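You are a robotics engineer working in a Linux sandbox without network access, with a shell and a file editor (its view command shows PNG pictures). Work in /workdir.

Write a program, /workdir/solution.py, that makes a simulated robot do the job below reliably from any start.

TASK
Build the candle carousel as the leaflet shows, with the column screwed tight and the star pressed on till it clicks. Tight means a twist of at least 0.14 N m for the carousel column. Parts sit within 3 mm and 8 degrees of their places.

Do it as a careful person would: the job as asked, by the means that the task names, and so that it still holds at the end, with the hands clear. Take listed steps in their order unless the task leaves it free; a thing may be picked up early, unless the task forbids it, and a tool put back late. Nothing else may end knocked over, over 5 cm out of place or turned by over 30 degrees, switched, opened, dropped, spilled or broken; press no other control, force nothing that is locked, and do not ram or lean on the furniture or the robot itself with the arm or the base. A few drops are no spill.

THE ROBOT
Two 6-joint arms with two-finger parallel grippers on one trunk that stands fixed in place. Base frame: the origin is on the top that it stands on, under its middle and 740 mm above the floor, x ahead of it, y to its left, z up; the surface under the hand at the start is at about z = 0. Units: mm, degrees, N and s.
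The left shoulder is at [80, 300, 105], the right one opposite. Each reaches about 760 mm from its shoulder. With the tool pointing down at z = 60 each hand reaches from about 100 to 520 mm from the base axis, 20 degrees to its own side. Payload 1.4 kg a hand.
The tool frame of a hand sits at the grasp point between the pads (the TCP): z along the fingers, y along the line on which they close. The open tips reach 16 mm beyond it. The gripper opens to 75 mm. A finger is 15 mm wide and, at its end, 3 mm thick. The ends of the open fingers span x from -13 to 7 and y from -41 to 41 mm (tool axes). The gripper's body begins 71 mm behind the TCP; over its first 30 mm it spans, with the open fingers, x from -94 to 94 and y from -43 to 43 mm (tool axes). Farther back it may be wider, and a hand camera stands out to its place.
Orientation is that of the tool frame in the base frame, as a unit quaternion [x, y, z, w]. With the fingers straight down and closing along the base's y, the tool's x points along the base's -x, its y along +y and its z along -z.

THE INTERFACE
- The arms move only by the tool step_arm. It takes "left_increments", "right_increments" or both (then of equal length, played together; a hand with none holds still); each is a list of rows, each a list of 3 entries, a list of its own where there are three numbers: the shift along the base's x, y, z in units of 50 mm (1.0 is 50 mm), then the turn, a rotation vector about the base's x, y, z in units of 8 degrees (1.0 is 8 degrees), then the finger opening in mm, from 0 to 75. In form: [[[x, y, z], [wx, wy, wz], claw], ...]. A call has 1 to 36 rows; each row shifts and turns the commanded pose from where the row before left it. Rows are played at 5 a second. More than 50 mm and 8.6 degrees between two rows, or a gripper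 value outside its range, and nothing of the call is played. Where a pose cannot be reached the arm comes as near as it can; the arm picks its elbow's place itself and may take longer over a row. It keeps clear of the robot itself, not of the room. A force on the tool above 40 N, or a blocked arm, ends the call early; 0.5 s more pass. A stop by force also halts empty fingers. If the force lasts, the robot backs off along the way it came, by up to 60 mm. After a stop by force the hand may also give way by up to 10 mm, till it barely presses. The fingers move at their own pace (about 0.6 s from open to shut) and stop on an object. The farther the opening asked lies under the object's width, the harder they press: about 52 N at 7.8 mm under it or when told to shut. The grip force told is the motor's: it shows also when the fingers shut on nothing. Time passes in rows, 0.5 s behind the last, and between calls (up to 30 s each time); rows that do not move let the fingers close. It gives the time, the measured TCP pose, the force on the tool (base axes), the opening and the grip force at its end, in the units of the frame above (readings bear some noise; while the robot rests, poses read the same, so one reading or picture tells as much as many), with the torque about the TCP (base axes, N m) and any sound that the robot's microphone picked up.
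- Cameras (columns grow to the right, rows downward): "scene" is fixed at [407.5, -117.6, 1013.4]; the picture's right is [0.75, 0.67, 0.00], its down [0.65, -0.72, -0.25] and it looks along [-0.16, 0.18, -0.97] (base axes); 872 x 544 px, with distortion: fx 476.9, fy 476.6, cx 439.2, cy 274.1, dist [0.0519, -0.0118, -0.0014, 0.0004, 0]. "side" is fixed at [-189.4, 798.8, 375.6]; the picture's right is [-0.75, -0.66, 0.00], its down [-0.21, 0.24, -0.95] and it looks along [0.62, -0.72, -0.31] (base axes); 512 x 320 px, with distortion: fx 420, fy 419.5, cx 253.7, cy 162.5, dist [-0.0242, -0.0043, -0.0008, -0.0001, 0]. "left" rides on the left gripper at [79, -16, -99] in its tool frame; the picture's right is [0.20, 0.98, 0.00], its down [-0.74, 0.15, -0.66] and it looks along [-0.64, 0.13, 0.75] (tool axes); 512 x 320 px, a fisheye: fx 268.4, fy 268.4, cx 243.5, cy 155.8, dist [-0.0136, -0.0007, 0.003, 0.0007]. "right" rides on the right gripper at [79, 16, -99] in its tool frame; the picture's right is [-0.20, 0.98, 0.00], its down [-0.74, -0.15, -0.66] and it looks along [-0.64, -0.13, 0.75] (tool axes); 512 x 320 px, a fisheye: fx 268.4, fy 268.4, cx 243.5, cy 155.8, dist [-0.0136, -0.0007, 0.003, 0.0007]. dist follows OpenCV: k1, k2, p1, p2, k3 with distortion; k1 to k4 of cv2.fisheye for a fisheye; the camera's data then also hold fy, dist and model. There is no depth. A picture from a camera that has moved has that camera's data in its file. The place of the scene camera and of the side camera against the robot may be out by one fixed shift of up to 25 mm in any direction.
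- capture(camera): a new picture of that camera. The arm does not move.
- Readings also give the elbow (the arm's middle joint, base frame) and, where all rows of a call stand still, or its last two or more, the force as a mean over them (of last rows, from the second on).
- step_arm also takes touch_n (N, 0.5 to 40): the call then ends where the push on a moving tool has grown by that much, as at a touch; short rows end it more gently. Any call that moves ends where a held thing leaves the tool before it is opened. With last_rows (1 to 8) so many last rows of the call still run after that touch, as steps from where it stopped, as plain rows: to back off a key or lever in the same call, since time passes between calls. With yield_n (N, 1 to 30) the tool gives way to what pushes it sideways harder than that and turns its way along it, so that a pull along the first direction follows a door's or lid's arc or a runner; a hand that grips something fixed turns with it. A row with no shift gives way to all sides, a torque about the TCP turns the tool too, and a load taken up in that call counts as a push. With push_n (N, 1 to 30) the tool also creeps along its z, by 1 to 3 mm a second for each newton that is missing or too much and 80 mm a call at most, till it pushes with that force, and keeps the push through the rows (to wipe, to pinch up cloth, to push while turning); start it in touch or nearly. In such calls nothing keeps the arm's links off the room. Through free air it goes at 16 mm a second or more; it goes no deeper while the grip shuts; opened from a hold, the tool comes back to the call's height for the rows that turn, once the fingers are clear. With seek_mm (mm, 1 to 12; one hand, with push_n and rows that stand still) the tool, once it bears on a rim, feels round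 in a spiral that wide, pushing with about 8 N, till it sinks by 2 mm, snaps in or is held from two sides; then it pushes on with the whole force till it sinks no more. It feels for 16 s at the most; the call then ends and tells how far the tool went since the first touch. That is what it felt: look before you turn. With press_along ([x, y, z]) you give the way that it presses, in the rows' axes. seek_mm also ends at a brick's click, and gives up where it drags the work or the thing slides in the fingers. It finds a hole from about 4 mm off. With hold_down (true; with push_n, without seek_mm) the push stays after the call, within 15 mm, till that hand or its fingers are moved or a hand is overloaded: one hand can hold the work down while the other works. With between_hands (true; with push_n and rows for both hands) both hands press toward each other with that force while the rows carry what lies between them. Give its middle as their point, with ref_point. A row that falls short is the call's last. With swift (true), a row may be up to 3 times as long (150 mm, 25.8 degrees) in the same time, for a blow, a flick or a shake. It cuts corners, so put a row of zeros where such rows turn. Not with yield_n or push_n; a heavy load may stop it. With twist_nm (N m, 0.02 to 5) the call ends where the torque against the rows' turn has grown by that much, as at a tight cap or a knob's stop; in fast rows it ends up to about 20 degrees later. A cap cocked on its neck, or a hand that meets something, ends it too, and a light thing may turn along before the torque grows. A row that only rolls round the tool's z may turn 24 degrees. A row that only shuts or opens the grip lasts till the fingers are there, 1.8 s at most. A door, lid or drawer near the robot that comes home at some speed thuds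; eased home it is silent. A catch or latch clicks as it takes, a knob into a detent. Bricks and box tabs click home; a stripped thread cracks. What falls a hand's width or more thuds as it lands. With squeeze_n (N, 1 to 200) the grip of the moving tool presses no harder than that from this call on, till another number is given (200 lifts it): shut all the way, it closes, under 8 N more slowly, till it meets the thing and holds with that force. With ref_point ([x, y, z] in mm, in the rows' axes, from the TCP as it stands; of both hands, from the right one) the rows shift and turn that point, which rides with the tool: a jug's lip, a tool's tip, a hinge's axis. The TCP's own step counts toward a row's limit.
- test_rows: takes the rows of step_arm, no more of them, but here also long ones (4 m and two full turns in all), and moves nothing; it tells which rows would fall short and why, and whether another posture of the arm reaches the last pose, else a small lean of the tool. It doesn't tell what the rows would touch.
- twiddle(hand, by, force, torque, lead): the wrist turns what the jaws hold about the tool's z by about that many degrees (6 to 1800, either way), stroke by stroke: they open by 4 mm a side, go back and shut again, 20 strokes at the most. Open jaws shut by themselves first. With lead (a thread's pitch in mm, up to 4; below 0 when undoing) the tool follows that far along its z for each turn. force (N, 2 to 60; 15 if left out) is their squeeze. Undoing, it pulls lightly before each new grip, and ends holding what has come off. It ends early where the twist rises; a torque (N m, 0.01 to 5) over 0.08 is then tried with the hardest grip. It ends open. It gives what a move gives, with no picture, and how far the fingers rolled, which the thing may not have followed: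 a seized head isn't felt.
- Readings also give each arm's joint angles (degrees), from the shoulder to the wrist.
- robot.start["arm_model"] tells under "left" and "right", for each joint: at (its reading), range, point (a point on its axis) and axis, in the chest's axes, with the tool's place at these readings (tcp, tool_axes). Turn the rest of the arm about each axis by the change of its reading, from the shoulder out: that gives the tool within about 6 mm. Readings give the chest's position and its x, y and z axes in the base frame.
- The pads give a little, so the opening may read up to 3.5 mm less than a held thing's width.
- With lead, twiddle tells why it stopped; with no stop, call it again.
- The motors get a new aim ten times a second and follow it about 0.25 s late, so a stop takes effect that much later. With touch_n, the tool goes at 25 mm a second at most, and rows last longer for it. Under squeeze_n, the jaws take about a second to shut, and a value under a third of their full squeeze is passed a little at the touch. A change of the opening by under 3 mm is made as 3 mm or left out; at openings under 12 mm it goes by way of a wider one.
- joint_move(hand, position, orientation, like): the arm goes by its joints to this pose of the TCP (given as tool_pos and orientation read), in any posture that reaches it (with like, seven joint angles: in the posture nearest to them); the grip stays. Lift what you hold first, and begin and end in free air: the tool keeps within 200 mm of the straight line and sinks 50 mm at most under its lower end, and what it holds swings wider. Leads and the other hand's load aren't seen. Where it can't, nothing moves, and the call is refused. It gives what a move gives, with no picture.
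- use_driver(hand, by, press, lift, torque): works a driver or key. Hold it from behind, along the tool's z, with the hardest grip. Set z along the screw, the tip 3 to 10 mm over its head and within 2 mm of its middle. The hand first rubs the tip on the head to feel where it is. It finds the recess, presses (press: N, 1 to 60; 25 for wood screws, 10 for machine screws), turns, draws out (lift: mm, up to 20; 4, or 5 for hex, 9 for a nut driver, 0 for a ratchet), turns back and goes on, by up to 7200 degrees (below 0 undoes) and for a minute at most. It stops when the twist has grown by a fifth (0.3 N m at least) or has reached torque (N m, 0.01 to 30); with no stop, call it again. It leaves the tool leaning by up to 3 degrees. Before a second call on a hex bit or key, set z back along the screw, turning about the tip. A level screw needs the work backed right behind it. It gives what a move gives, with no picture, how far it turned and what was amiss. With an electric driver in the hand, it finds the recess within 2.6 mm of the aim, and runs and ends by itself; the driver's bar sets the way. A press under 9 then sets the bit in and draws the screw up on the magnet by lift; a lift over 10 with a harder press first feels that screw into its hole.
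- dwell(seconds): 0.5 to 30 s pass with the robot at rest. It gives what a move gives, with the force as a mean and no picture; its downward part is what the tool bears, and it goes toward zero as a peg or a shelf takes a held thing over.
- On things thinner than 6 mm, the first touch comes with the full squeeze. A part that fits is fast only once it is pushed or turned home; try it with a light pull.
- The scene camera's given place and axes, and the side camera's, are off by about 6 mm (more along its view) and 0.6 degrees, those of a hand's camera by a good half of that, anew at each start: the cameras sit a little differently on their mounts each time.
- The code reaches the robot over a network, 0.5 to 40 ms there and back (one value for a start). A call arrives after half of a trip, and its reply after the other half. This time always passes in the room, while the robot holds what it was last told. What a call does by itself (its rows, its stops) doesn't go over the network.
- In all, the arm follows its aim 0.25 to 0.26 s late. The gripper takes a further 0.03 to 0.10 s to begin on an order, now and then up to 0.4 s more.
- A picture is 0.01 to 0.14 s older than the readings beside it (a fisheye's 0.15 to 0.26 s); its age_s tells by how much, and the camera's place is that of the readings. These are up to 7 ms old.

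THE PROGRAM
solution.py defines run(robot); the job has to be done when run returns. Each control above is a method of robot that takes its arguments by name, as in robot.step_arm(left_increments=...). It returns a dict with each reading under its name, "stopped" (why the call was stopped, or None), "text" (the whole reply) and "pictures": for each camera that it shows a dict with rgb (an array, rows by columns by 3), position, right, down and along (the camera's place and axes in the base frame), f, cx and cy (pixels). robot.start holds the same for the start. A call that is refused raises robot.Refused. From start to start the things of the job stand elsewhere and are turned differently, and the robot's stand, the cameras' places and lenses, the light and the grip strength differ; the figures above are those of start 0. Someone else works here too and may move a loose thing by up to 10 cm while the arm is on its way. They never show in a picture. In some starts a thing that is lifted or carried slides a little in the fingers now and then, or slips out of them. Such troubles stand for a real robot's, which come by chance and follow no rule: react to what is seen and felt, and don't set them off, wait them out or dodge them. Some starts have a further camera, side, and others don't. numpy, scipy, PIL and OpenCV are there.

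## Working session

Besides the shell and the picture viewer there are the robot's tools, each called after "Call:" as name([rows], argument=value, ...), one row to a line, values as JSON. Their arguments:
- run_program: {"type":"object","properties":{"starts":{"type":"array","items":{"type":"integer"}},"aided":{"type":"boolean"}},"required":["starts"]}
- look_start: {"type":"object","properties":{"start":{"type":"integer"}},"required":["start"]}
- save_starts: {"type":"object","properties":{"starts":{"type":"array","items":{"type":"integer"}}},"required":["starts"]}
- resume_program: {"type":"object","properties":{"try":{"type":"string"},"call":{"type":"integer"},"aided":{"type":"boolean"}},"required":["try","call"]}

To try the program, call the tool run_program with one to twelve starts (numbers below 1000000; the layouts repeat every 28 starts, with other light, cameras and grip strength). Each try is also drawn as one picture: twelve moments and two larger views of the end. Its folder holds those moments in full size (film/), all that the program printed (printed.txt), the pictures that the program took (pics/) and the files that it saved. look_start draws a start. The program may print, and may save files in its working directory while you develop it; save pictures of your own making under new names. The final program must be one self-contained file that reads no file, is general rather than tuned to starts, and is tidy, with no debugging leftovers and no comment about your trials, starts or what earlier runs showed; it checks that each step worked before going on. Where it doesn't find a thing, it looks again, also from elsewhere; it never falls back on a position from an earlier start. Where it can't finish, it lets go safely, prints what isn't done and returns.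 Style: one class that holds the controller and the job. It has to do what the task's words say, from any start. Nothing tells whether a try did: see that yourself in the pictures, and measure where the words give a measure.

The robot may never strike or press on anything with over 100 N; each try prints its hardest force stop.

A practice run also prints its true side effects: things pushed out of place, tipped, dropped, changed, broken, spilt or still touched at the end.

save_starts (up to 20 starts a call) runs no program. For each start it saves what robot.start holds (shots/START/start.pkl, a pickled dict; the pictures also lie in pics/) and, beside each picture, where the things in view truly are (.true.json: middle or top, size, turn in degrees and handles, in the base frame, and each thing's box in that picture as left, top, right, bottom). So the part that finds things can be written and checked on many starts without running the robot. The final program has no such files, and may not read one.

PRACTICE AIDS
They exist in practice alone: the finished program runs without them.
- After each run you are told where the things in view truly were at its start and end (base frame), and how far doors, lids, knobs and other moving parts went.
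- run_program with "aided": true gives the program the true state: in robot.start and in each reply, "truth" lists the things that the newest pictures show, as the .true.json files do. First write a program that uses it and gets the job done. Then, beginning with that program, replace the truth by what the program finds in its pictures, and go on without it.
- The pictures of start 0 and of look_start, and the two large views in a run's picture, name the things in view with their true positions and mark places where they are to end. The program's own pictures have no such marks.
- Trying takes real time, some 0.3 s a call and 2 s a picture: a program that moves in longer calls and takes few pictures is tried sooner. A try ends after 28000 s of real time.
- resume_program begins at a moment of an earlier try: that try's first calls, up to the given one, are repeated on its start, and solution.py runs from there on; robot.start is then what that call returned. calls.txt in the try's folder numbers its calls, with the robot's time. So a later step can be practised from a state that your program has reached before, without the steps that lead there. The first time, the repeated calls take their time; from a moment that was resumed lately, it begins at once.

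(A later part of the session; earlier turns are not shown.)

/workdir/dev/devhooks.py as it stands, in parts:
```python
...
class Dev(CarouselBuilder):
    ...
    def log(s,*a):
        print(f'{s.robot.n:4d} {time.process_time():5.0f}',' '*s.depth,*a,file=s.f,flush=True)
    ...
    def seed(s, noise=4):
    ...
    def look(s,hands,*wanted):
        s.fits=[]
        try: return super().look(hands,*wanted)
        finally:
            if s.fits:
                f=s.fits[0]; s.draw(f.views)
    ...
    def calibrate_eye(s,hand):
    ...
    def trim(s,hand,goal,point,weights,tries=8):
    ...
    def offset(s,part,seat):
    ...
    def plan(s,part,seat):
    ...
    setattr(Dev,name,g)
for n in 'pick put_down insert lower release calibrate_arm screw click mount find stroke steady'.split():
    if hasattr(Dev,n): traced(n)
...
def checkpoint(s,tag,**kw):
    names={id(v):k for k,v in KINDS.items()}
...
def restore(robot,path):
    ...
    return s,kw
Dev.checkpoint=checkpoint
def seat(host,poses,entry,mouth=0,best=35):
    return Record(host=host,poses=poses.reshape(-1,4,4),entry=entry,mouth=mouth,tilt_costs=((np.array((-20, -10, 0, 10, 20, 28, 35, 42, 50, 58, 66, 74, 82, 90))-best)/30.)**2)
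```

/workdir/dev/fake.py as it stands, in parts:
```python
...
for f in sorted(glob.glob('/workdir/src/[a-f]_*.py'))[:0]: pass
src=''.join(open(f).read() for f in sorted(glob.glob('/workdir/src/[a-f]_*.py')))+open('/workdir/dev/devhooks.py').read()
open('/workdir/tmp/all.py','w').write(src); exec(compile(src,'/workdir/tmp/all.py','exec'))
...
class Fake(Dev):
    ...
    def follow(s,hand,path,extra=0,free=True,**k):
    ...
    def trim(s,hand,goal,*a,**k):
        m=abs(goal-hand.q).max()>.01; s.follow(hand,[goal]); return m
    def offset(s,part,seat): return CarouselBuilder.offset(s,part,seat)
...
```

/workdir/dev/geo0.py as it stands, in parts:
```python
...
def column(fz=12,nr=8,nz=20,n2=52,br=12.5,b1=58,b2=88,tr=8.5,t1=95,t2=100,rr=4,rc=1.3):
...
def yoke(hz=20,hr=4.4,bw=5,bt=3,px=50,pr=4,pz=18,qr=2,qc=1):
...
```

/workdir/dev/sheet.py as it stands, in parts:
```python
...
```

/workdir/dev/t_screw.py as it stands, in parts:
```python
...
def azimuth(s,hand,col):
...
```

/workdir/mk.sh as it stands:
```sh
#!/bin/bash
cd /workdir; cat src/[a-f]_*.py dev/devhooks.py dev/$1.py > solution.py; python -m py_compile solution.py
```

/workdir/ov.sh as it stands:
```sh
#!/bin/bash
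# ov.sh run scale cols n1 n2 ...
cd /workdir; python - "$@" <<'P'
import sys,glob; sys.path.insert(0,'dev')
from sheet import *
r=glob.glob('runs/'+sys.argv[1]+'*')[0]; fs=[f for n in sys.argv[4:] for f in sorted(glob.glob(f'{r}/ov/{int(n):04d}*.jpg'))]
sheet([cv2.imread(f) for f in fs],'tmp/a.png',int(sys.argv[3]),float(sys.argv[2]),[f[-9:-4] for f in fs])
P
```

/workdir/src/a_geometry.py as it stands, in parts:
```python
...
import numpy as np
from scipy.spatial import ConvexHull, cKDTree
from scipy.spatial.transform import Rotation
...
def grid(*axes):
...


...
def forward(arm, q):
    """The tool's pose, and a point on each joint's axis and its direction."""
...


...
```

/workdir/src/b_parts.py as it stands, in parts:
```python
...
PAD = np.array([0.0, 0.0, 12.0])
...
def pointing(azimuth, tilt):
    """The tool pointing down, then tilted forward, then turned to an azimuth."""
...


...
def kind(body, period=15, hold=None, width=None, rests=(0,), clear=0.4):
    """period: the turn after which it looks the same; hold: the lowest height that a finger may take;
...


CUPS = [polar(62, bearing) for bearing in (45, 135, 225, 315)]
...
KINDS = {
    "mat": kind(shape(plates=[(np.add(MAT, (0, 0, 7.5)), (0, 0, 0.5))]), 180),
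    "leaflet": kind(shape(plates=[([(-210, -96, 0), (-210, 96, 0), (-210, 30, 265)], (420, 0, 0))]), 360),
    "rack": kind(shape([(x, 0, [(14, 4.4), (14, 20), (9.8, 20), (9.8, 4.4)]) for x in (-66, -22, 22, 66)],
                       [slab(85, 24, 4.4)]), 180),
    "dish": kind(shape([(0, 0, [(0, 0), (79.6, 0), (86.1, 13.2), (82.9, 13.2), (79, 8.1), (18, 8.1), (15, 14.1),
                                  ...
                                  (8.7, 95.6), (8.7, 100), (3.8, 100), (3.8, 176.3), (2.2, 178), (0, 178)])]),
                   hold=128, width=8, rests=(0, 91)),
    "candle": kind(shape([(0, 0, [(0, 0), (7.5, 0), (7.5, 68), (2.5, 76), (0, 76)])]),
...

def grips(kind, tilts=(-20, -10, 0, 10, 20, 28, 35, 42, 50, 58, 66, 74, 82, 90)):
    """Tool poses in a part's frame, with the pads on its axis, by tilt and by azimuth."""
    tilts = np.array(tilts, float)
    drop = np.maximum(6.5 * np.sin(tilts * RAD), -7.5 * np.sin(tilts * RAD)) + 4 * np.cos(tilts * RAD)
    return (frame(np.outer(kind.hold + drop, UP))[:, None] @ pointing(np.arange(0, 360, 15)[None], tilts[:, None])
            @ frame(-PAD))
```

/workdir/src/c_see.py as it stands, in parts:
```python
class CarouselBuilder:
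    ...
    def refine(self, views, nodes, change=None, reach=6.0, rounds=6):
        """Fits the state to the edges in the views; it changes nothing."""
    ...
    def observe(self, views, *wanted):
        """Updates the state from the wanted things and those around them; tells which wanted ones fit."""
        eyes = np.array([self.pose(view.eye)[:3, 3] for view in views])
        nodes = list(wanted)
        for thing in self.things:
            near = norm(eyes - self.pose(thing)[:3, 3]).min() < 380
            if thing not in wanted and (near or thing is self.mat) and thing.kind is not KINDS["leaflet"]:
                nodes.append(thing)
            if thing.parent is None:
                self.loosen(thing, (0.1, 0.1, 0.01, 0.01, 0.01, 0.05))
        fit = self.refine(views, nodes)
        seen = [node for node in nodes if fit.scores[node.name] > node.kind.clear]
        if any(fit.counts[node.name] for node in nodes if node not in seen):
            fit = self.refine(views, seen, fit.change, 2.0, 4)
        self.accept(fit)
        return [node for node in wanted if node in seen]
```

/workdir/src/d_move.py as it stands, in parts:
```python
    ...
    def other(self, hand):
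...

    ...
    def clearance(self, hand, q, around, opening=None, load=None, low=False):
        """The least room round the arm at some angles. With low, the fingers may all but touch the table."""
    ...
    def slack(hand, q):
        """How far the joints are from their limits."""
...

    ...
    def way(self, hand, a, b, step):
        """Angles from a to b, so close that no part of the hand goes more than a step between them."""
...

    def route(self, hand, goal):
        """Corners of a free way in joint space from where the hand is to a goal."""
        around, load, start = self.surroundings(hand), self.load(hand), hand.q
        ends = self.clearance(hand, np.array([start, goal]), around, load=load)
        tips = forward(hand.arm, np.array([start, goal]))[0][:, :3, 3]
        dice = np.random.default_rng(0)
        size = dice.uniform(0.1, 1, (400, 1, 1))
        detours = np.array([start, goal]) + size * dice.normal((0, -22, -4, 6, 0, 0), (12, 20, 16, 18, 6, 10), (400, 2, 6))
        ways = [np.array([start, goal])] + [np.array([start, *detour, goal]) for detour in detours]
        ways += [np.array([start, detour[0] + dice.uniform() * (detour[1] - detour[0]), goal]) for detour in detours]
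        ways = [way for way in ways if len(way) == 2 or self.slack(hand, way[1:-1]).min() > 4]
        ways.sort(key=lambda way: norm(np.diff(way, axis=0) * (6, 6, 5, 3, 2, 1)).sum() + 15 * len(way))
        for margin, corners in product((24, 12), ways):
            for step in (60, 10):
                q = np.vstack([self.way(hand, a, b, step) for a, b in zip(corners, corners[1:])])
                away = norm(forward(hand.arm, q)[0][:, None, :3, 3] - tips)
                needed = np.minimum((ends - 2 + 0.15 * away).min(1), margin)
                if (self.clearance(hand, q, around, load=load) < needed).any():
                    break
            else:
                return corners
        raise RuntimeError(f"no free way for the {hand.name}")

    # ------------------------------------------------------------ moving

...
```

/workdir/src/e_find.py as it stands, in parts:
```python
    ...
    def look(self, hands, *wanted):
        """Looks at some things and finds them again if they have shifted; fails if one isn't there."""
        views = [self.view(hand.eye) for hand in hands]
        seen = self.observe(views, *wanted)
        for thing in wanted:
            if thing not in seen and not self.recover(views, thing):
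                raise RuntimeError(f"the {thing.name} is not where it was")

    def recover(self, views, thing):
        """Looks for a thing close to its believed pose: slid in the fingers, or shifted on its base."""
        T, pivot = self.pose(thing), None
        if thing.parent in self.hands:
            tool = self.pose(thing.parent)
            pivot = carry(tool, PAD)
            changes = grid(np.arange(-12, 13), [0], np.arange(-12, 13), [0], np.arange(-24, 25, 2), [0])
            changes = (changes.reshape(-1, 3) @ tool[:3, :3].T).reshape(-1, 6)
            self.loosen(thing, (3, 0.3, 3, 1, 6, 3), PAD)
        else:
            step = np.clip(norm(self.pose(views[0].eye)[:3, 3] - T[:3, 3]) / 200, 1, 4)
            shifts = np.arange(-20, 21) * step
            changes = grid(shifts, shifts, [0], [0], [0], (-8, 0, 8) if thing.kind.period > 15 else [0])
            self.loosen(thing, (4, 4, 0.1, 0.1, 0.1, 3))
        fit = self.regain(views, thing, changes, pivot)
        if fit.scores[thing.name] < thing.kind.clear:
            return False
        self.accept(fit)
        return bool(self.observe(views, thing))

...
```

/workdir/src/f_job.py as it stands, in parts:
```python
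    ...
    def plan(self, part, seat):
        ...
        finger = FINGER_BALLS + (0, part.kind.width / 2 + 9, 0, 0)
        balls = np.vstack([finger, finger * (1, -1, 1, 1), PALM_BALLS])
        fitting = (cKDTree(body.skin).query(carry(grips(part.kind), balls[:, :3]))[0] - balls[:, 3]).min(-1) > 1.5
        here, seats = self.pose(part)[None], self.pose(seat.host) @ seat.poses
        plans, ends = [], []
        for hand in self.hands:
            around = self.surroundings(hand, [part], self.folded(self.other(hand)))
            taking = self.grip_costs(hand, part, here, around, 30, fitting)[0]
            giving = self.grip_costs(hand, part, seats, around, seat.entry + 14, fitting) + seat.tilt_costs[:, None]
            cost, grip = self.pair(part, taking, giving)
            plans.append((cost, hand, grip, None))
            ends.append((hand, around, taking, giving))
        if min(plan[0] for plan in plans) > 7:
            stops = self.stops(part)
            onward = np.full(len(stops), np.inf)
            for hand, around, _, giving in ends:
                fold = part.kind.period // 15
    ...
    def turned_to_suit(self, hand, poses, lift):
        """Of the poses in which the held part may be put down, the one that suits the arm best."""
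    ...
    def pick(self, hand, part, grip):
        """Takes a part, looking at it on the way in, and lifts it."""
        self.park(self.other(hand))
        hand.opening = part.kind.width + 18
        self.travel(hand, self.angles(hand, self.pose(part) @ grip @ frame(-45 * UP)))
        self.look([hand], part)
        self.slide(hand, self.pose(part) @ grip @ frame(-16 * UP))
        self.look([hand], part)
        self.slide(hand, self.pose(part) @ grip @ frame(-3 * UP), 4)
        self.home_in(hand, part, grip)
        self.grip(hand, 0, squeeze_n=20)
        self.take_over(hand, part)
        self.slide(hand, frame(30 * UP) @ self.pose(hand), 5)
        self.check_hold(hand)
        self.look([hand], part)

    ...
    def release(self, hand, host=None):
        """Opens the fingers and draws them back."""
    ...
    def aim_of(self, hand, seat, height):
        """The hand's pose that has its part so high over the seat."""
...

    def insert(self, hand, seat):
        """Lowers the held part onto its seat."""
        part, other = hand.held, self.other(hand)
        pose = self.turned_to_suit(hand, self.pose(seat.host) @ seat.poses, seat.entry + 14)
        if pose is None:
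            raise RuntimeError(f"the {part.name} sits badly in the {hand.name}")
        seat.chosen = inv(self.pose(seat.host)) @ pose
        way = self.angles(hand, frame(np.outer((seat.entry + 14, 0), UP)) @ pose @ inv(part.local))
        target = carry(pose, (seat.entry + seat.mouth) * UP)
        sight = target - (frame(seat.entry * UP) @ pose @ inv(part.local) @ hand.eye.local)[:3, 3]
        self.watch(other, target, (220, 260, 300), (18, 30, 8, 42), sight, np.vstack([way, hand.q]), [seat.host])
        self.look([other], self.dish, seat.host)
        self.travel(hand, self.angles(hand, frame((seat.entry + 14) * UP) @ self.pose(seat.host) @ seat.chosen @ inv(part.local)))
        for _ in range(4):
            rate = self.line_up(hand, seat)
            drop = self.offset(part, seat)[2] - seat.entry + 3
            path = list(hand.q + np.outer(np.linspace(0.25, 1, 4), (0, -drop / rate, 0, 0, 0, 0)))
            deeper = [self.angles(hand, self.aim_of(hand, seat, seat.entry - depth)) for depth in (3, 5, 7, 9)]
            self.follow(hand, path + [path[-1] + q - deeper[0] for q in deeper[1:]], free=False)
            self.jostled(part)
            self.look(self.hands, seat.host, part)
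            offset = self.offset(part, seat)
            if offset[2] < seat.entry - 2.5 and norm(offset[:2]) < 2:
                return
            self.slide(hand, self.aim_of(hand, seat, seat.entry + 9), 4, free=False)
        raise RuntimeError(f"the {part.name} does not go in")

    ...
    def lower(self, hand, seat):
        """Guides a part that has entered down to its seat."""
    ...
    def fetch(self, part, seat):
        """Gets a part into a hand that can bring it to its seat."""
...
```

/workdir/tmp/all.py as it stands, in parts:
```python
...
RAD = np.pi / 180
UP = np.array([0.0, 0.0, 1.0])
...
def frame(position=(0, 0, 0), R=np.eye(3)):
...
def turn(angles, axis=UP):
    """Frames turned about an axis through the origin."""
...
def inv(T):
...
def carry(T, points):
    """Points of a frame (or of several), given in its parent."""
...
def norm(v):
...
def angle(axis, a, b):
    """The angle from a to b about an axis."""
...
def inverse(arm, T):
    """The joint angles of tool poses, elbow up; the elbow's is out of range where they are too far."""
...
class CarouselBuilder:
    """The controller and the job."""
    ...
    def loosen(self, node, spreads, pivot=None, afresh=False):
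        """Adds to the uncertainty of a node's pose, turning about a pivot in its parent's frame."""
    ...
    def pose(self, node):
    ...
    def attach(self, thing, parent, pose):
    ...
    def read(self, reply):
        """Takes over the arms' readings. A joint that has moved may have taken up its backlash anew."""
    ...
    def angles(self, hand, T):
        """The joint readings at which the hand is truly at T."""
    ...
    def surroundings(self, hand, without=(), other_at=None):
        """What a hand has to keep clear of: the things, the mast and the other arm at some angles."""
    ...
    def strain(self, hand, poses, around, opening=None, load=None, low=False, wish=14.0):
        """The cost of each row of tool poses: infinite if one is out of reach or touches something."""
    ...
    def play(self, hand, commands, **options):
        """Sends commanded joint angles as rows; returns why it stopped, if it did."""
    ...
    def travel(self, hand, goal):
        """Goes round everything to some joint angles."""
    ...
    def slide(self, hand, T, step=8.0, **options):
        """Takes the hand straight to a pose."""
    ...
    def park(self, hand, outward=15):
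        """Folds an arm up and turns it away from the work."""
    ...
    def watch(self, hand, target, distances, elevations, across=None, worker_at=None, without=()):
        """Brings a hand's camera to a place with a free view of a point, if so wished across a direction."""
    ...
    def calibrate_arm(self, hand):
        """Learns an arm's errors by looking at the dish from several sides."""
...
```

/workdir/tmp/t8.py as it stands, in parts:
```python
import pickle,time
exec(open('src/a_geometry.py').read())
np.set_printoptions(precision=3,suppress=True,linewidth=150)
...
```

```bash
cd /workdir
python - <<'E'
p='src/b_parts.py'; s=open(p).read()
s=s.replace("hold=128, width=8, rests=(0, 91))","hold=72, width=25, rests=(0, 91))")
s=s.replace('''def grips(kind, tilts=(-20, -10, 0, 10, 20, 28, 35, 42, 50, 58, 66, 74, 82, 90)):
    """Tool poses in a part's frame, with the pads on its axis, by tilt and by azimuth."""
    tilts = np.array(tilts, float)
    drop = np.maximum(6.5 * np.sin(tilts * RAD), -7.5 * np.sin(tilts * RAD)) + 4 * np.cos(tilts * RAD)
    return (frame(np.outer(kind.hold + drop, UP))[:, None] @ pointing(np.arange(0, 360, 15)[None], tilts[:, None])
            @ frame(-PAD))
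''','''TILTS = np.array([-20.0, -10, 0, 10, 20, 28, 35, 42, 50, 58, 66, 74, 82, 90])


def grips(kind):
    """Tool poses in a part's frame, with the pads on its axis, by tilt and by azimuth."""
    drop = np.maximum(6.5 * np.sin(TILTS * RAD), -7.5 * np.sin(TILTS * RAD)) + 4 * np.cos(TILTS * RAD)
    return (frame(np.outer(kind.hold + drop, UP))[:, None] @ pointing(np.arange(0, 360, 15)[None], TILTS[:, None])
            @ frame(-PAD))


def seat_on(host, poses, entry, mouth=0.0, tilts=(-20, 25, 90)):
    """Where a part belongs on its host: any of some poses. entry: how far it is lowered from the first touch;
    mouth: how high in the part that touch is; tilts: the least, the best and the greatest of the hand."""
    costs = np.where((TILTS >= tilts[0]) & (TILTS <= tilts[2]), ((TILTS - tilts[1]) / 35) ** 2, np.inf)
    return Record(host=host, poses=np.reshape(poses, (-1, 4, 4)), entry=entry, mouth=mouth, above=entry + mouth + 13,
                  tilt_costs=costs, chosen=None)
''')
open(p,'w').write(s)
p='src/f_job.py'; s=open(p).read()
s=s.replace("seat.entry + 14","seat.above").replace("frame((seat.above) * UP)","frame(seat.above * UP)")
s+='''
    # ------------------------------------------------------------ screwing and pressing

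    def circle(self, hand, column, by, down=0.0, **options):
        """Takes the hand round the column's axis, bearing down a little."""
        T, t = self.pose(column), np.linspace(0, 1, int(abs(by) / 5) + 3)[1:]
        tools = frame(-np.outer(np.minimum(4 * t, 1) * down, UP)) @ T @ turn(by * t) @ inv(T) @ self.pose(hand)
        return self.follow(hand, self.angles(hand, tools), **options)

    def sweep(self, hand, column):
        """How far the hand can go round the column, to the left and to the right."""
        T, turns = self.pose(column), np.arange(-120, 121, 5)
        tools = T @ turn(turns) @ inv(T) @ self.pose(hand)
        costs = self.strain(hand, tools[:, None], self.surroundings(hand, [column]), 45)
        blocked = np.r_[-125, turns[costs > 3.5], 125]
        return blocked[blocked > 0].min() - 5, blocked[blocked < 0].max() + 5

    def regrip(self, hand, column, grip, squeeze):
        """Lets the column go, goes back round it and takes it anew; returns the turn that is then free."""
        self.grip(hand, column.kind.width + 18)
        self.loosen(column, (0.2, 0.2, 0.5, 0.2, 0.2, 0.01))
        self.loosen(self.dish, (1.5, 1.5, 0.05, 0.1, 0.1, 3))
        back, forth = self.sweep(hand, column)
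        self.circle(hand, column, back - max(back - forth - 125, 0) / 2)
        self.look(self.hands, self.dish, column)
        inside_column = inv(self.pose(column)) @ self.pose(hand)
        grip = turn(angle(UP, grip[:3, 1], inside_column[:3, 1])) @ grip
        self.trim(hand, self.angles(hand, self.pose(column) @ grip), PAD, np.diag(1 / np.array([1.5, 1.5, 3, 2, 2, 2])))
        self.grip(hand, 0, squeeze_n=squeeze)
        if not -4.5 < hand.gap - column.kind.width < 3:
            raise RuntimeError(f"the column is not in the {hand.name}")
        return min(-self.sweep(hand, column)[1], 125)

    def screw(self, hand, column):
        """Runs the column down its stud with a light grip, then tightens it till the twist is measured."""
        grip, hand.held = inv(column.local), None
        self.attach(column, self.dish, self.pose(column))
        for _ in range(30):
            free = self.regrip(hand, column, grip, 16)
            if column.local[2, 3] < 14.9:
                break
            self.circle(hand, column, -free, 4, free=False)
        for _ in range(6):
            self.grip(hand, 0, squeeze_n=36)
            twists = []
            for _ in range(int(free / 7)):
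                self.circle(hand, column, -7, 6, free=False)
                twists.append(hand.torque[2])
                if len(twists) >= 5 and np.mean(twists[-5:]) > 0.2:
                    hand.held = column
                    self.attach(column, hand, self.pose(column))
                    return
            free = self.regrip(hand, column, grip, 36)
        raise RuntimeError("the column does not get tight")

    def click(self, hand, star):
        """Presses the star straight down till it clicks."""
        self.grip(hand, 0, squeeze_n=200)
        heard = self.heard
        for force in (10, 18, 27):
            self.play(hand, [inverse(hand.arm, hand.aim)] * 8, push_n=force, press_along=[0, 0, -1])
            if self.heard > heard:
                return
        raise RuntimeError("the star does not click")

    # ------------------------------------------------------------ the job

    def all_of(self, kind):
        return [thing for thing in self.things if thing.kind is KINDS[kind]]

    def mount(self, part, seat):
        hand = self.fetch(part, seat)
        self.insert(hand, seat)
        self.lower(hand, seat)
        if part.kind is KINDS["column"]:
            self.screw(hand, part)
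        if part.kind is KINDS["star"]:
            self.click(hand, part)
        self.release(hand, seat.host)
        self.loosen(part, (1, 1, 1.5, 1, 1, 3), afresh=True)
        self.loosen(self.dish, (2, 2, 0.05, 0.1, 0.1, 4))
        self.look(self.hands, seat.host, part)
        self.offset(part, seat)

    def stages(self):
        """The parts and their seats, in the leaflet's order."""
        (column,), (yoke,), (collar,), (wheel,), (star,) = map(self.all_of, ("column", "yoke", "collar", "wheel", "star"))
        yield column, seat_on(self.dish, frame(18 * UP), 8, tilts=(50, 54, 66))
        cups = sorted(frame([(x, y, 8) for x, y in CUPS]),
                      key=lambda cup: -norm((self.pose(self.dish) @ cup)[:3, 3] - self.left.arm.points[0]))
        candles = sorted(self.all_of("candle"), key=lambda candle: self.pose(candle)[1, 3])
        for candle, cup in zip(candles, cups):
            yield candle, seat_on(self.dish, cup, 18)
        level = turn(-angle(UP, np.array([1.0, 0, 0]), column.local[:3, 0]))
        yield yoke, seat_on(column, level @ frame(100 * UP) @ turn((0, 90)), 78)
        for bell, x in zip(self.all_of("bell"), (50, -50)):
            yield bell, seat_on(yoke, frame((x, 0, 4)), 11, 14)
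        yield collar, seat_on(column, frame(120 * UP), 58)
        yield wheel, seat_on(column, level @ frame(142 * UP), 36)
        along = turn(angle(UP, np.array([1.0, 0, 0]), yoke.local[:3, 0]))
        yield star, seat_on(column, along @ frame(166 * UP), 12, tilts=(-20, 60, 90))
'''
open(p,'w').write(s)
p='dev/devhooks.py'; s=open(p).read()
a=s.index("def seat(host"); s=s[:a]
s=s.replace("'pick put_down insert lower release calibrate_arm screw click mount find stroke steady'","'pick put_down insert lower release calibrate_arm screw click mount find hunt sort_out'")
open(p,'w').write(s)
E
cat > tmp/t12.py <<'E'
exec(open('/workdir/dev/fake.py').read())
def fk_screw(s,hand,col):
    s.notes.append(f'sweep{tuple(int(x) for x in s.sweep(hand,col))}'); T=s.pose(col); s.attach(col,hand,frame(-4*UP)@T)
Fake.screw=fk_screw; Fake.click=lambda *a:None
def fk_plan(s,part,seat):
    h,g,stop=CarouselBuilder.plan(s,part,seat); s.notes.append(f"{part.name[:3]}:{h.side[0]}{round(np.degrees(np.arccos(-g[2,2]))*np.sign(-g[2,0]))}{'S' if stop is not None else ''}"); return h,g,stop
Fake.plan=fk_plan
def fk_lower(s,hand,seat): s.slide(hand,s.aim_of(hand,seat,0))
Fake.lower=fk_lower
for st in map(int,sys.argv[1:]):
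    t=time.time(); s=Fake(st,True); s.seed(0)
    try:
        for h in s.hands: s.park(h)
        for part,seat in s.stages(): s.mount(part,seat)
    except RuntimeError as e: s.notes.append('!! '+str(e)+' @'+traceback.extract_tb(e.__traceback__)[-3].name+'/'+traceback.extract_tb(e.__traceback__)[-2].name)
    print(st,*s.notes,round(time.time()-t),flush=True)
E
timeout 550 python tmp/t12.py 0 9
```

```text
0 col:r50 sweep(75, -45) can:r50 can:r58 !! no free way for the left hand @watch/travel 24
9 col:r50 sweep(70, -55) can:r58 !! no free way for the right hand @insert/travel 17
```

```bash
cd /workdir && python - <<'E'
p='src/d_move.py'; s=open(p).read()
a=s.index("    def route(self"); b=s.index("    # ------------------------------------------------------------ moving")
s=s[:a]+'''    def waypoints(self, hand, ends):
        """Joint angles worth passing: drawn back or lifted from either end, folded up, and strewn between."""
        dice = np.random.default_rng(0)
        lift, back = grid((0, 35, 80, 140), (0, 45, 100))[1:].T
        drawn = frame(np.outer(lift, UP)) @ forward(hand.arm, ends)[0][:, None] @ frame(-np.outer(back, UP))
        folded = np.c_[np.linspace(*ends[:, 0], 3), np.tile(self.folded(hand)[1:], (3, 1))]
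        between = ends[0] + dice.uniform(-0.5, 1.5, (130, 1)).clip(0, 1) * (ends[1] - ends[0])
        strewn = between + dice.uniform(0.2, 1.2, (130, 1)) * dice.normal((0, -22, -4, 6, 0, 0), (14, 20, 16, 18, 6, 10), (130, 6))
        points = np.vstack([inverse(hand.arm, drawn).reshape(-1, 6), folded, strewn])
        return points[self.slack(hand, points) > 4]

    def route(self, hand, goal):
        """Corners of a free way in joint space from where the hand is to a goal."""
        around, load, ends = self.surroundings(hand), self.load(hand), np.array([hand.q, goal])
        tight, tips = self.clearance(hand, ends, around, load=load), forward(hand.arm, ends)[0][:, :3, 3]

        def clear(q, margin):
            away = norm(forward(hand.arm, q)[0][:, None, :3, 3] - tips)
            return self.clearance(hand, q, around, load=load) > np.minimum((tight - 2 + margin / 150 * away).min(1), margin)

        points = self.waypoints(hand, ends)
        for margin in (22, 10):
            nodes = np.vstack([ends, points[clear(points, margin)]])
            lengths, passed = norm((nodes[:, None] - nodes) * (6, 6, 5, 3, 2, 1)) + 25, set()
            for _ in range(150):
                before, path = dijkstra(lengths, indices=1, return_predecessors=True)[1], [0]
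                while path[-1] > 1 or len(path) == 1:
                    path.append(before[path[-1]])
                if path[-1] < 0:
                    break
                for a, b in zip(path, path[1:]):
                    if (a, b) not in passed and not all(
                            clear(self.way(hand, nodes[a], nodes[b], step), margin).all() for step in (60, 10)):
                        lengths[a, b] = lengths[b, a] = np.inf
                        break
                    passed.add((a, b))
                else:
                    return nodes[path]
        raise RuntimeError(f"no free way for the {hand.name}")

'''+s[b:]
open(p,'w').write(s)
p='src/a_geometry.py'; s=open(p).read()
s=s.replace("from scipy.spatial import","from scipy.sparse.csgraph import dijkstra\nfrom scipy.spatial import")
open(p,'w').write(s)
E
cat >> dev/devhooks.py <<'E'
def logged_route(s,hand,goal):
    try: return CarouselBuilder.route(s,hand,goal)
    except RuntimeError:
        s.log('ROUTE',hand.q.round(),goal.round(),s.clearance(hand,np.array([hand.q,goal]),s.surroundings(hand),load=s.load(hand)),s.pose(hand)[:3,3].round(),s.pose(s.other(hand))[:3,3].round()); raise
Dev.route=logged_route
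E
timeout 550 python tmp/t12.py 0 9; grep ROUTE tmp/log.txt
```

```text
0 col:r50 sweep(75, -45) can:r50 can:r58 !! no free way for the left hand @travel/logged_route 7
9 col:r50 sweep(70, -55) can:r58 can:l10 can:l42 can:l28 yok:l35 bel:l50 bel:l35 !! no free way for the left hand @travel/logged_route 12
  99    19    ROUTE [ 57.  -2. 124.  24.  97.  10.] [ 21. -26. 112.  59.  85.  -7.] [ 3.45 12.  ] [260.  13.  70.] [368.  85. 188.]
```

```bash
cd /workdir && python - <<'E'
p='src/f_job.py'; s=open(p).read()
a=s.index("    def insert(self"); b=s.index("        for _ in range(4):\n            rate")
s=s[:a]+'''    def come_over(self, hand, seat):
        """Brings the held part over its seat, and the other hand's camera to the side of it."""
        part, other = hand.held, self.other(hand)
        lift, back = grid((20, 0, 45), (70, 45, 20, 0)).T
        for near in (False, True):
            pose = self.turned_to_suit(hand, self.pose(seat.host) @ seat.poses, seat.above)
            if pose is None:
                raise RuntimeError(f"the {part.name} sits badly in the {hand.name}")
            seat.chosen, tool = inv(self.pose(seat.host)) @ pose, pose @ inv(part.local)
            if not near:
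                tools = frame(np.outer(seat.above + lift, UP)) @ tool @ frame(-np.outer(back, UP))
                costs = self.strain(hand, tools[:, None], self.surroundings(hand), load=self.load(hand), wish=30)
                self.travel(hand, self.angles(hand, tools[np.argmin(costs - back / 40)]))
                self.look([hand], self.dish, part)
        way = self.angles(hand, frame(np.outer((seat.above, 0), UP)) @ tool)
        target = carry(pose, (seat.entry + seat.mouth) * UP)
        sight = target - (frame(seat.entry * UP) @ tool @ hand.eye.local)[:3, 3]
        self.watch(other, target, (220, 260, 300), (18, 30, 8, 42), sight, np.vstack([way, hand.q]), [seat.host])
        self.look([other], self.dish, seat.host)
        self.travel(hand, self.angles(hand, frame(seat.above * UP) @ self.pose(seat.host) @ seat.chosen @ inv(part.local)))

    def insert(self, hand, seat):
        """Lowers the held part into the mouth of its seat."""
        part = hand.held
'''+s[b:]
s=s.replace("        self.insert(hand, seat)\n        self.lower","        self.come_over(hand, seat)\n        self.insert(hand, seat)\n        self.lower")
open(p,'w').write(s)
p='dev/devhooks.py'; s=open(p).read()
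s=s.replace("'pick put_down insert","'pick put_down come_over insert")
open(p,'w').write(s)
E
(timeout 560 python tmp/t12.py 0 1 2 3 4 5 6 7 8 9 10 11 12 13 > tmp/o1.txt &  timeout 560 python tmp/t12.py 14 15 16 17 18 19 20 21 22 23 24 25 26 27 > tmp/o2.txt; wait); cat tmp/o1.txt tmp/o2.txt
```

```text
0 col:r50 sweep(75, -45) can:r50 can:r58 can:l42 can:l28 yok:l35 bel:l28 bel:r35 col:l35 whe:r42 !! no grip brings the star to its place @fetch/fk_plan 11
1 col:l50 sweep(50, -75) can:r42 can:l42 can:r42 can:l28 yok:l42 bel:r20 bel:l35 col:l35 whe:r35 sta:l90 8
2 col:r50 sweep(65, -40) can:r42 can:l42 can:l42 can:l28 yok:l35 bel:r35 bel:l35 col:l35 whe:l42 sta:l74 9
3 col:l58 sweep(40, -75) can:r42 !! the candle 4 does not come into line @g/insert 3
4 col:l50 sweep(50, -80) can:r42 can:r35 can:l42 can:l28 yok:l35 bel:l35 bel:r28 col:l35 whe:r35 sta:l82 8
5 col:r50 sweep(70, -60) can:r50 can:r58 can:l42 can:l28 yok:l35 bel:l50 bel:l42 col:l35 whe:l35 !! no grip brings the star to its place @fetch/fk_plan 11
6 col:l50 sweep(60, -85) can:r42 can:r35 can:l10 can:l28 !! the candle does not come into line @g/insert 5
7 col:l50 !! the column does not come into line @g/insert 1
8 col:l50 sweep(65, -75) can:r42 can:l10 can:r35 can:l28 yok:l35 bel:r28 bel:l35 col:l35 whe:r35 sta:l82 9
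9 col:r50 sweep(70, -55) can:r58 can:l10 can:l42 can:l28 yok:l35 bel:l50 bel:l35 col:l35 whe:l35 sta:l82 8
10 col:l50 sweep(50, -85) can:r42 can:r35 can:l42 can:l28 yok:l35 bel:r28 bel:r20 col:r42 whe:r35 !! no grip brings the star to its place @fetch/fk_plan 8
11 col:r50 sweep(75, -60) can:r42 can:l10 can:l35 can:l28 yok:r58 bel:l35 bel:l28 col:l35 whe:r42 !! no grip brings the star to its place @fetch/fk_plan 8
12 col:r50 sweep(70, -45) can:r42 can:l10 can:l42 can:l28 yok:r35 bel:l35 !! the bell does not come into line @g/insert 6
13 col:r50 sweep(65, -40) can:r42 can:l42 can:l42 !! the candle 2 does not come into line @g/insert 4
14 col:l50 sweep(45, -85) can:r42 can:r35 can:l42 can:l28 yok:l35 bel:l28 bel:r28 col:l35 whe:r35 sta:l74 10
15 col:r50 !! the column does not come into line @g/insert 1
16 col:r50 sweep(65, -40) can:r42 can:l42 can:l42 can:l28 yok:l35 bel:r28 bel:l42 !! the bell 2 does not come into line @g/insert 6
17 col:l50 sweep(50, -80) can:r42 can:r35 can:l42 can:l28 yok:l35 bel:r28 bel:r28 col:l35 whe:r35 !! no grip brings the star to its place @fetch/fk_plan 11
18 col:l50 sweep(55, -70) can:r42 can:l10 can:r42 can:l28 yok:l35 bel:r28 bel:r35 col:l35 whe:r35 !! no grip brings the star to its place @fetch/fk_plan 8
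19 col:r50 sweep(60, -50) can:l10 can:l10 can:l42 can:l28 !! the candle does not come into line @g/insert 5
20 col:r50 sweep(75, -35) can:r50 can:l10 can:l28 can:l28 yok:l35 bel:l35 !! the bell does not come into line @g/insert 6
21 col:l50 sweep(50, -80) can:r42 can:r35 can:l42 can:l28 yok:l35 bel:r28 bel:r28 col:l35 whe:r35 sta:l66 9
22 col:r50 sweep(65, -40) can:r42 can:l42 can:l42 can:l28 yok:l35 bel:r35 bel:r35 col:l35 whe:l35 !! no grip brings the star to its place @fetch/fk_plan 10
23 col:l50 !! the column does not come into line @g/insert 1
24 col:r50 sweep(70, -35) can:r42 can:l10 can:l35 can:l28 yok:l35 bel:l35 bel:l35 col:l35 whe:l50 !! no grip brings the star to its place @fetch/fk_plan 8
25 col:r50 sweep(70, -55) can:r58 can:l10 can:l42 can:l28 yok:r42 bel:l42 bel:l35 col:l35 whe:r42 !! no grip brings the star to its place @fetch/fk_plan 7
26 col:r50 sweep(75, -55) can:r42 can:r50 can:l42 can:l28 !! the candle does not come into line @g/insert 5
27 col:l50 sweep(60, -75) can:r42 can:r35 can:l35 can:l28 yok:l35 bel:l35 bel:r35 col:l35 whe:r35 !! no grip brings the star to its place @fetch/fk_plan 8
```

```bash
cd /workdir && python - <<'E'
p='src/f_job.py'; s=open(p).read()
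s=s.replace("""        yield yoke, seat_on(column, level @ frame(100 * UP) @ turn((0, 90)), 78)
""","""        reach = self.pose(column)[:3, 3] - self.left.arm.points[0]
        across = min(level @ turn((0, 90)), key=lambda T: abs((self.pose(column) @ T)[:3, 0] @ reach))
        yield yoke, seat_on(column, frame(100 * UP) @ across, 78)
""")
open(p,'w').write(s)
E
sed -i 's/m=abs(goal-hand.q).max()>.01/m=abs(goal-hand.q).max()>.2/' dev/fake.py
(timeout 560 python tmp/t12.py 0 1 2 3 4 5 6 7 8 9 10 11 12 13 > tmp/o1.txt &  timeout 560 python tmp/t12.py 14 15 16 17 18 19 20 21 22 23 24 25 26 27 > tmp/o2.txt; wait); cat tmp/o1.txt tmp/o2.txt | sed 's/can://g; s/sweep//'
cat > dev/t_all.py <<'E'
Dev.recover=cheat_recover
def run(robot):
    s=Dev(robot)
    try:
        s.seed()
        for h in s.hands: s.park(h); s.calibrate_eye(h)
        for h in s.hands:
            s.calibrate_arm(h); s.park(h)
        for k,(part,seat) in enumerate(s.stages()):
            s.checkpoint(k); s.mount(part,seat)
        for h in s.hands: s.park(h)
    except Exception:
        s.log(traceback.format_exc())
E
./mk.sh t_all
```

```text
0 col:r50 (75, -45) r50 r58 l42 l28 yok:l35 bel:l28 bel:r35 col:l35 whe:r42 !! no grip brings the star to its place @fetch/fk_plan 8
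1 col:l50 (50, -75) r42 l42 r42 l28 yok:l42 bel:r20 bel:l35 col:l35 whe:r35 sta:l90 7
2 col:r50 (65, -40) r42 l42 l42 l28 yok:l35 bel:r35 bel:l35 col:l35 whe:l42 sta:l74 7
3 col:l58 (40, -75) r42 l28 r35 l28 yok:l50S yok:r28 bel:r28 bel:r20 col:r42 whe:r35 sta:l66 11
4 col:l50 (50, -80) r42 r35 l42 l28 yok:l35 bel:l35 bel:r28 col:l35 whe:r35 sta:l82 7
5 col:r50 (70, -60) r50 r58 l42 l28 yok:l35 bel:l50 bel:l42 col:l35 whe:l35 !! no grip brings the star to its place @fetch/fk_plan 9
6 col:l50 (60, -85) r42 r35 l10 l28 yok:l35 bel:r28 bel:r20 col:l35 whe:r35 sta:l82 7
7 col:l50 (55, -75) r42 r28 l42 l28 yok:l42 bel:r28 bel:l35 col:l35 whe:r35 sta:l90 7
8 col:l50 (65, -75) r42 l10 r35 l28 yok:r28 bel:r28 bel:l35 col:l35 whe:r35 sta:l82 7
9 col:r50 (70, -55) r58 l10 l42 l28 yok:l35 bel:l50 bel:l35 col:l35 whe:l35 sta:l82 7
10 col:l50 (50, -85) r42 r35 l42 l28 yok:l35 bel:r28 bel:r20 col:r42 whe:r35 !! no grip brings the star to its place @fetch/fk_plan 8
11 col:r50 (75, -60) r42 l10 l35 l28 yok:r50S yok:l35 bel:l35 bel:r35 col:l35 whe:r42 !! no grip brings the star to its place @fetch/fk_plan 11
12 col:r50 (70, -45) r42 l10 l42 l28 yok:r35 bel:l35 bel:r28 col:l35 whe:l42 sta:l90 8
13 col:r50 (65, -40) r42 l42 l42 l28 yok:l35 bel:r35 bel:l35 col:l35 whe:r42 sta:l74 8
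14 col:l50 (45, -85) r42 r35 l42 l28 yok:l35 bel:l28 bel:l42 col:l35 whe:r35 sta:l82 7
15 col:r50 (65, -45) r50 l10 l42 l28 yok:l35 bel:l35 bel:r28 col:l35 whe:l42 sta:l74 8
16 col:r50 (65, -40) r42 l42 l42 l28 yok:l35 bel:r28 bel:l42 col:l35 whe:l42 sta:l82 7
17 col:l50 (50, -80) r42 r35 l42 l28 yok:r35 bel:r28 bel:r28 col:l35 whe:r35 !! no grip brings the star to its place @fetch/fk_plan 7
18 col:l50 (55, -70) r42 l10 r42 l28 yok:l35 bel:r35 bel:r28 col:l35 whe:r35 !! no grip brings the star to its place @fetch/fk_plan 7
19 col:r50 (60, -50) l10 l10 l42 l28 yok:l28 bel:l35 bel:l35 col:l35 whe:l35 sta:l90 6
20 col:r50 (75, -35) r50 l10 l28 l28 yok:l28 bel:l35 bel:r35 col:l35 whe:l42 sta:l66 7
21 col:l50 (50, -80) r42 r35 l42 l28 yok:l35 bel:l35 bel:r28 col:l35 whe:r35 sta:l66 6
22 col:r50 (65, -40) r42 l42 l42 l28 yok:l35 bel:r28 bel:l50 col:l35 whe:l35 sta:l90 7
23 col:l50 (50, -80) r42 r35 l42 l28 yok:l35 bel:r28 bel:r28 col:l35 whe:r35 sta:l90 6
24 col:r50 (70, -35) r42 l10 l35 l28 yok:l35 bel:l35 bel:l35 col:l35 whe:l50 !! no grip brings the star to its place @fetch/fk_plan 7
25 col:r50 (70, -55) r58 l10 l42 l28 yok:l35 bel:l50 bel:l35 col:l35 whe:r42 !! no grip brings the star to its place @fetch/fk_plan 7
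26 col:r50 (75, -55) r42 r50 l42 l28 yok:r35 bel:l42 bel:l20 col:l35 whe:r42 !! no grip brings the star to its place @fetch/fk_plan 7
27 col:l50 (60, -75) r42 r35 l35 l28 yok:l35 bel:l35 bel:r35 col:l35 whe:r35 !! no grip brings the star to its place @fetch/fk_plan 7
```

Call:
run_program(starts=[9], aided=true)

```text
start 9: the program ran to its end; ended at 357 s after 177 calls; force stops 0; side effects: chime candle3 is still touched; picture: runs/017_start9/film.png
truly, at the start (base frame, mm): carousel dish middle [290.0, 150.0, 21.0], turned -90.0 degrees; short red candle middle [220.0, 466.0, 51.0], turned -90.0 degrees; short red candle middle [220.0, 422.0, 51.0], turned -90.0 degrees; short red candle middle [220.0, 378.0, 51.0], turned -90.0 degrees; short red candle middle [220.0, 334.0, 51.0], turned -90.0 degrees; bell yoke middle [134.0, -11.0, 22.0], turned -154.0 degrees; chime bell middle [157.0, -238.0, 20.0], turned 51.0 degrees; chime bell middle [265.0, 8.0, 20.0], turned -30.0 degrees; carousel collar middle [384.0, 308.0, 19.0], turned -91.0 degrees; vane wheel middle [362.0, -192.0, 20.0], turned -164.0 degrees; carousel column middle [380.0, 5.0, 97.0], turned -90.0 degrees; top star middle [326.0, 312.0, 15.0], turned 89.0 degrees; carousel leaflet middle [550.0, 377.0, 133.0], turned -89.0 degrees; blue prep board middle [290.0, 150.0, 4.0], turned -90.0 degrees; candle rack middle [220.0, 400.0, 18.0], turned -90.0 degrees
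truly, at the end (base frame, mm): carousel dish middle [291.0, 151.0, 21.0], turned -90.0 degrees; short red candle middle [220.0, 466.0, 51.0], turned -90.0 degrees; short red candle middle [220.0, 422.0, 51.0], turned -90.0 degrees; short red candle middle [220.0, 378.0, 51.0], turned -90.0 degrees; short red candle middle [303.0, 54.0, 167.0], turned -105.0 degrees; bell yoke middle [134.0, -11.0, 22.0], turned -154.0 degrees; chime bell middle [157.0, -238.0, 20.0], turned 51.0 degrees; chime bell middle [265.0, 8.0, 20.0], turned -30.0 degrees; carousel collar middle [384.0, 308.0, 19.0], turned -91.0 degrees; vane wheel middle [362.0, -192.0, 20.0], turned -164.0 degrees; carousel column middle [291.0, 151.0, 111.0], turned -74.0 degrees; top star middle [326.0, 312.0, 15.0], turned 89.0 degrees; blue prep board middle [290.0, 150.0, 4.0], turned -90.0 degrees; candle rack middle [220.0, 400.0, 18.0], turned -90.0 degrees; carousel leaflet middle [550.0, 377.0, 133.0], turned -89.0 degrees
```

```bash
cd /workdir && grep -v -e trim -e look runs/017_start9/log.txt | cut -c1-170 | sed 's/\.0//g' | grep -v -e '> ' | tail -90
```

```text
   5     1  eye left [0.8  0.88] [ 8.54  0.87 -2.24]
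  10     1  eye right [0.93 0.79] [ 1.4  -0.22 -3.83]
  28     5  CHECKPOINT 0 call 28
  28     5   plan column right tilt 50 stop None
  38     6    grip column gap 25.5 pad in part [ 0.  -0.  78.5]
  58    10    offset [-1.1  0.3 14.8] tilt [-0.5  0.4] F [-0.7 -0.9 -2.8] [('column', [291, 152, 130], -74, 1)]
  61    10    offset [ 0.2 -0.1  0.1] tilt [-0.3  0.3] F [-0.3 -1.3 -0.9] [('column', [290, 150, 115], -74, 0)]
  61    10    offset [ 0.2 -0.1  0.1] tilt [-0.3  0.3] F [-0.3 -1.3 -0.9] [('column', [290, 150, 115], -74, 0)]
 163    19   offset [ 1.1 -0.1 -3.9] tilt [0.5 0.1] F  [('column', [291, 151, 111], -74, 0)]
 163    19  CHECKPOINT 1 call 163
 163    19   plan candle 4 right tilt 58 stop None
 173    21    grip candle 4 gap 14.3 pad in part [ 0.2 -0.1 54.6]
 177    21    CHEAT dish [291, 151, 21] -90
 177    21    !! RuntimeError('the dish is not where it was')
 177    21  Traceback (most recent call last):
  File "solution.py", line 1446, in run
    s.checkpoint(k); s.mount(part,seat)
                     ~~~~~~~^^^^^^^^^^^
  File "solution.py", line 1395, in g
    try: return f(s,*a,**k)
                ~^^^^^^^^^^
  File "solution.py", line 1289, in mount
    self.come_over(hand, seat)
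    ~~~~~~~~~~~~~~^^^^^^^^^^^^
  File "solution.py", line 1395, in g
    try: return f(s,*a,**k)
                ~^^^^^^^^^^
  File "solution.py", line 1166, in come_over
    ~~~~~~~~~^^^^^^^^^^^^^^^^^^^^^^^^^
                ~~~~~~~~~~~~^^^^^^^^^^^^^^^
    raise RuntimeError(f"the {thing.name} is not where it was")
RuntimeError: the dish is not where it was
```

```bash
cd /workdir && grep -e look runs/017_start9/log.txt | cut -c1-150 | tail -8; ./ov.sh 017 0.5 3 162 163 169 171 175 177
```

```text
 168    20    look candle 4:0.60/94 candle 3:0.39/33 sur 4
 172    21    look candle 4:0.63/103 candle 3:0.40/30 sur 2
 175    21    look candle 4:0.67/92 sur 2
 177    21    look candle 4:0.50/92 sur 3 REGAIN [0. 0. 0. 0. 0.]
    self.look([hand], self.dish, part)
  File "solution.py", line 1372, in look
    try: return super().look(hands,*wanted)
  File "solution.py", line 954, in look
```

View /workdir/tmp/a.png

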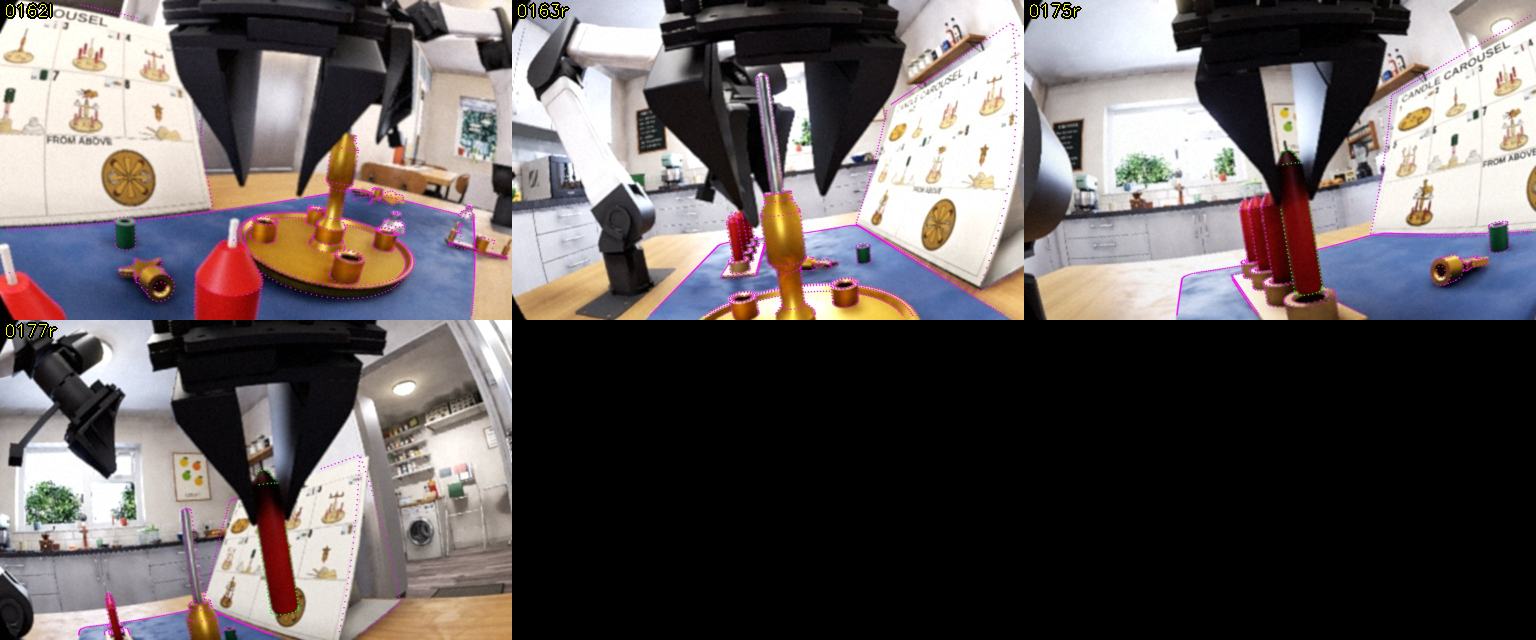

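```bash
cd /workdir && python - <<'E'
p='src/f_job.py'; s=open(p).read()
s=s.replace("self.look([hand], self.dish, part)","self.look([hand], part)")
open(p,'w').write(s)
p='src/c_see.py'; s=open(p).read()
s=s.replace('''        """Updates the state from the wanted things and those around them; tells which wanted ones fit."""''','''        """Updates the state from the wanted things and those around them; tells which wanted ones are amiss.

        The last one has to be in view; the others count only if they are.
        """''')
s=s.replace('''        fit = self.refine(views, nodes)
        seen = [node for node in nodes if fit.scores[node.name] > node.kind.clear]
''','''        fit = self.refine(views, nodes)
        seen = [node for node in nodes if fit.scores[node.name] > node.kind.clear]
        amiss = [node for node in wanted if node not in seen and (fit.counts[node.name] > 60 or node is wanted[-1])]
''').replace("        return [node for node in wanted if node in seen]\n","        return amiss\n")
open(p,'w').write(s)
p='src/e_find.py'; s=open(p).read()
s=s.replace('''        seen = self.observe(views, *wanted)
        for thing in wanted:
            if thing not in seen and not self.recover(views, thing):''','''        for thing in self.observe(views, *wanted):
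            if not self.recover(views, thing):''').replace("return bool(self.observe(views, thing))","return not self.observe(views, thing)")
open(p,'w').write(s)
E
cat > dev/t_res.py <<'E'
Dev.recover=cheat_recover
def run(robot):
    s,kw=restore(robot,'/workdir/runs/RUN/state_STAGE.pkl')
    try:
        for k,(part,seat) in enumerate(s.stages()):
            if k>=STAGE: s.checkpoint(k); s.mount(part,seat)
        for h in s.hands: s.park(h)
    except Exception:
        s.log(traceback.format_exc())
E
cat > res.sh <<'E'
#!/bin/bash
# res.sh RUN STAGE : build a solution that resumes at that checkpoint
cd /workdir; sed "s/RUN/$1/; s/STAGE/$2/g" dev/t_res.py > dev/t_tmp.py; ./mk.sh t_tmp; grep "CHECKPOINT $2 " runs/$1/log.txt
E
cat > lg.sh <<'E'
#!/bin/bash
# lg.sh RUN : brief log
cd /workdir; grep -v -e ' trim ' -e ' look ' -e ' > ' -e '^    ' runs/$1*/log.txt | sed 's/\.0\([] ,]\)/\1/g; s/  */ /g' | cut -c1-${2:-150}
E
chmod +x res.sh lg.sh; ./res.sh 017_start9 1
```

```text
 163    19  CHECKPOINT 1 call 163
```

Call:
resume_program(try="017_start9", call=163, aided=true)

```text
start 9: the program ran to its end; ended at 595 s after 174 calls; force stops 0; side effects: none; picture: runs/018_start9/film.png
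truly, at the start (base frame, mm): carousel dish middle [290.0, 150.0, 21.0], turned -90.0 degrees; short red candle middle [220.0, 466.0, 51.0], turned -90.0 degrees; short red candle middle [220.0, 422.0, 51.0], turned -90.0 degrees; short red candle middle [220.0, 378.0, 51.0], turned -90.0 degrees; short red candle middle [220.0, 334.0, 51.0], turned -90.0 degrees; bell yoke middle [134.0, -11.0, 22.0], turned -154.0 degrees; chime bell middle [157.0, -238.0, 20.0], turned 51.0 degrees; chime bell middle [265.0, 8.0, 20.0], turned -30.0 degrees; carousel collar middle [384.0, 308.0, 19.0], turned -91.0 degrees; vane wheel middle [362.0, -192.0, 20.0], turned -164.0 degrees; carousel column middle [380.0, 5.0, 97.0], turned -90.0 degrees; top star middle [326.0, 312.0, 15.0], turned 89.0 degrees; carousel leaflet middle [550.0, 377.0, 133.0], turned -89.0 degrees; blue prep board middle [290.0, 150.0, 4.0], turned -90.0 degrees; candle rack middle [220.0, 400.0, 18.0], turned -90.0 degrees
truly, at the end (base frame, mm): carousel dish middle [291.0, 151.0, 21.0], turned -90.0 degrees; short red candle middle [247.0, 195.0, 54.0], turned 166.0 degrees; short red candle middle [247.0, 107.0, 54.0], turned 104.0 degrees; short red candle middle [334.0, 195.0, 54.0], turned -94.0 degrees; short red candle middle [335.0, 107.0, 54.0], turned -106.0 degrees; bell yoke middle [290.0, 150.0, 137.0], turned -90.0 degrees; chime bell middle [157.0, -238.0, 20.0], turned 51.0 degrees; chime bell middle [265.0, 8.0, 20.0], turned -30.0 degrees; carousel collar middle [384.0, 308.0, 19.0], turned -91.0 degrees; vane wheel middle [362.0, -192.0, 20.0], turned -164.0 degrees; carousel column middle [291.0, 151.0, 111.0], turned -74.0 degrees; top star middle [326.0, 312.0, 15.0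], turned 89.0 degrees; blue prep board middle [290.0, 150.0, 4.0], turned -90.0 degrees; candle rack middle [221.0, 402.0, 18.0], turned -90.0 degrees; carousel leaflet middle [550.0, 377.0, 133.0], turned -89.0 degrees
```

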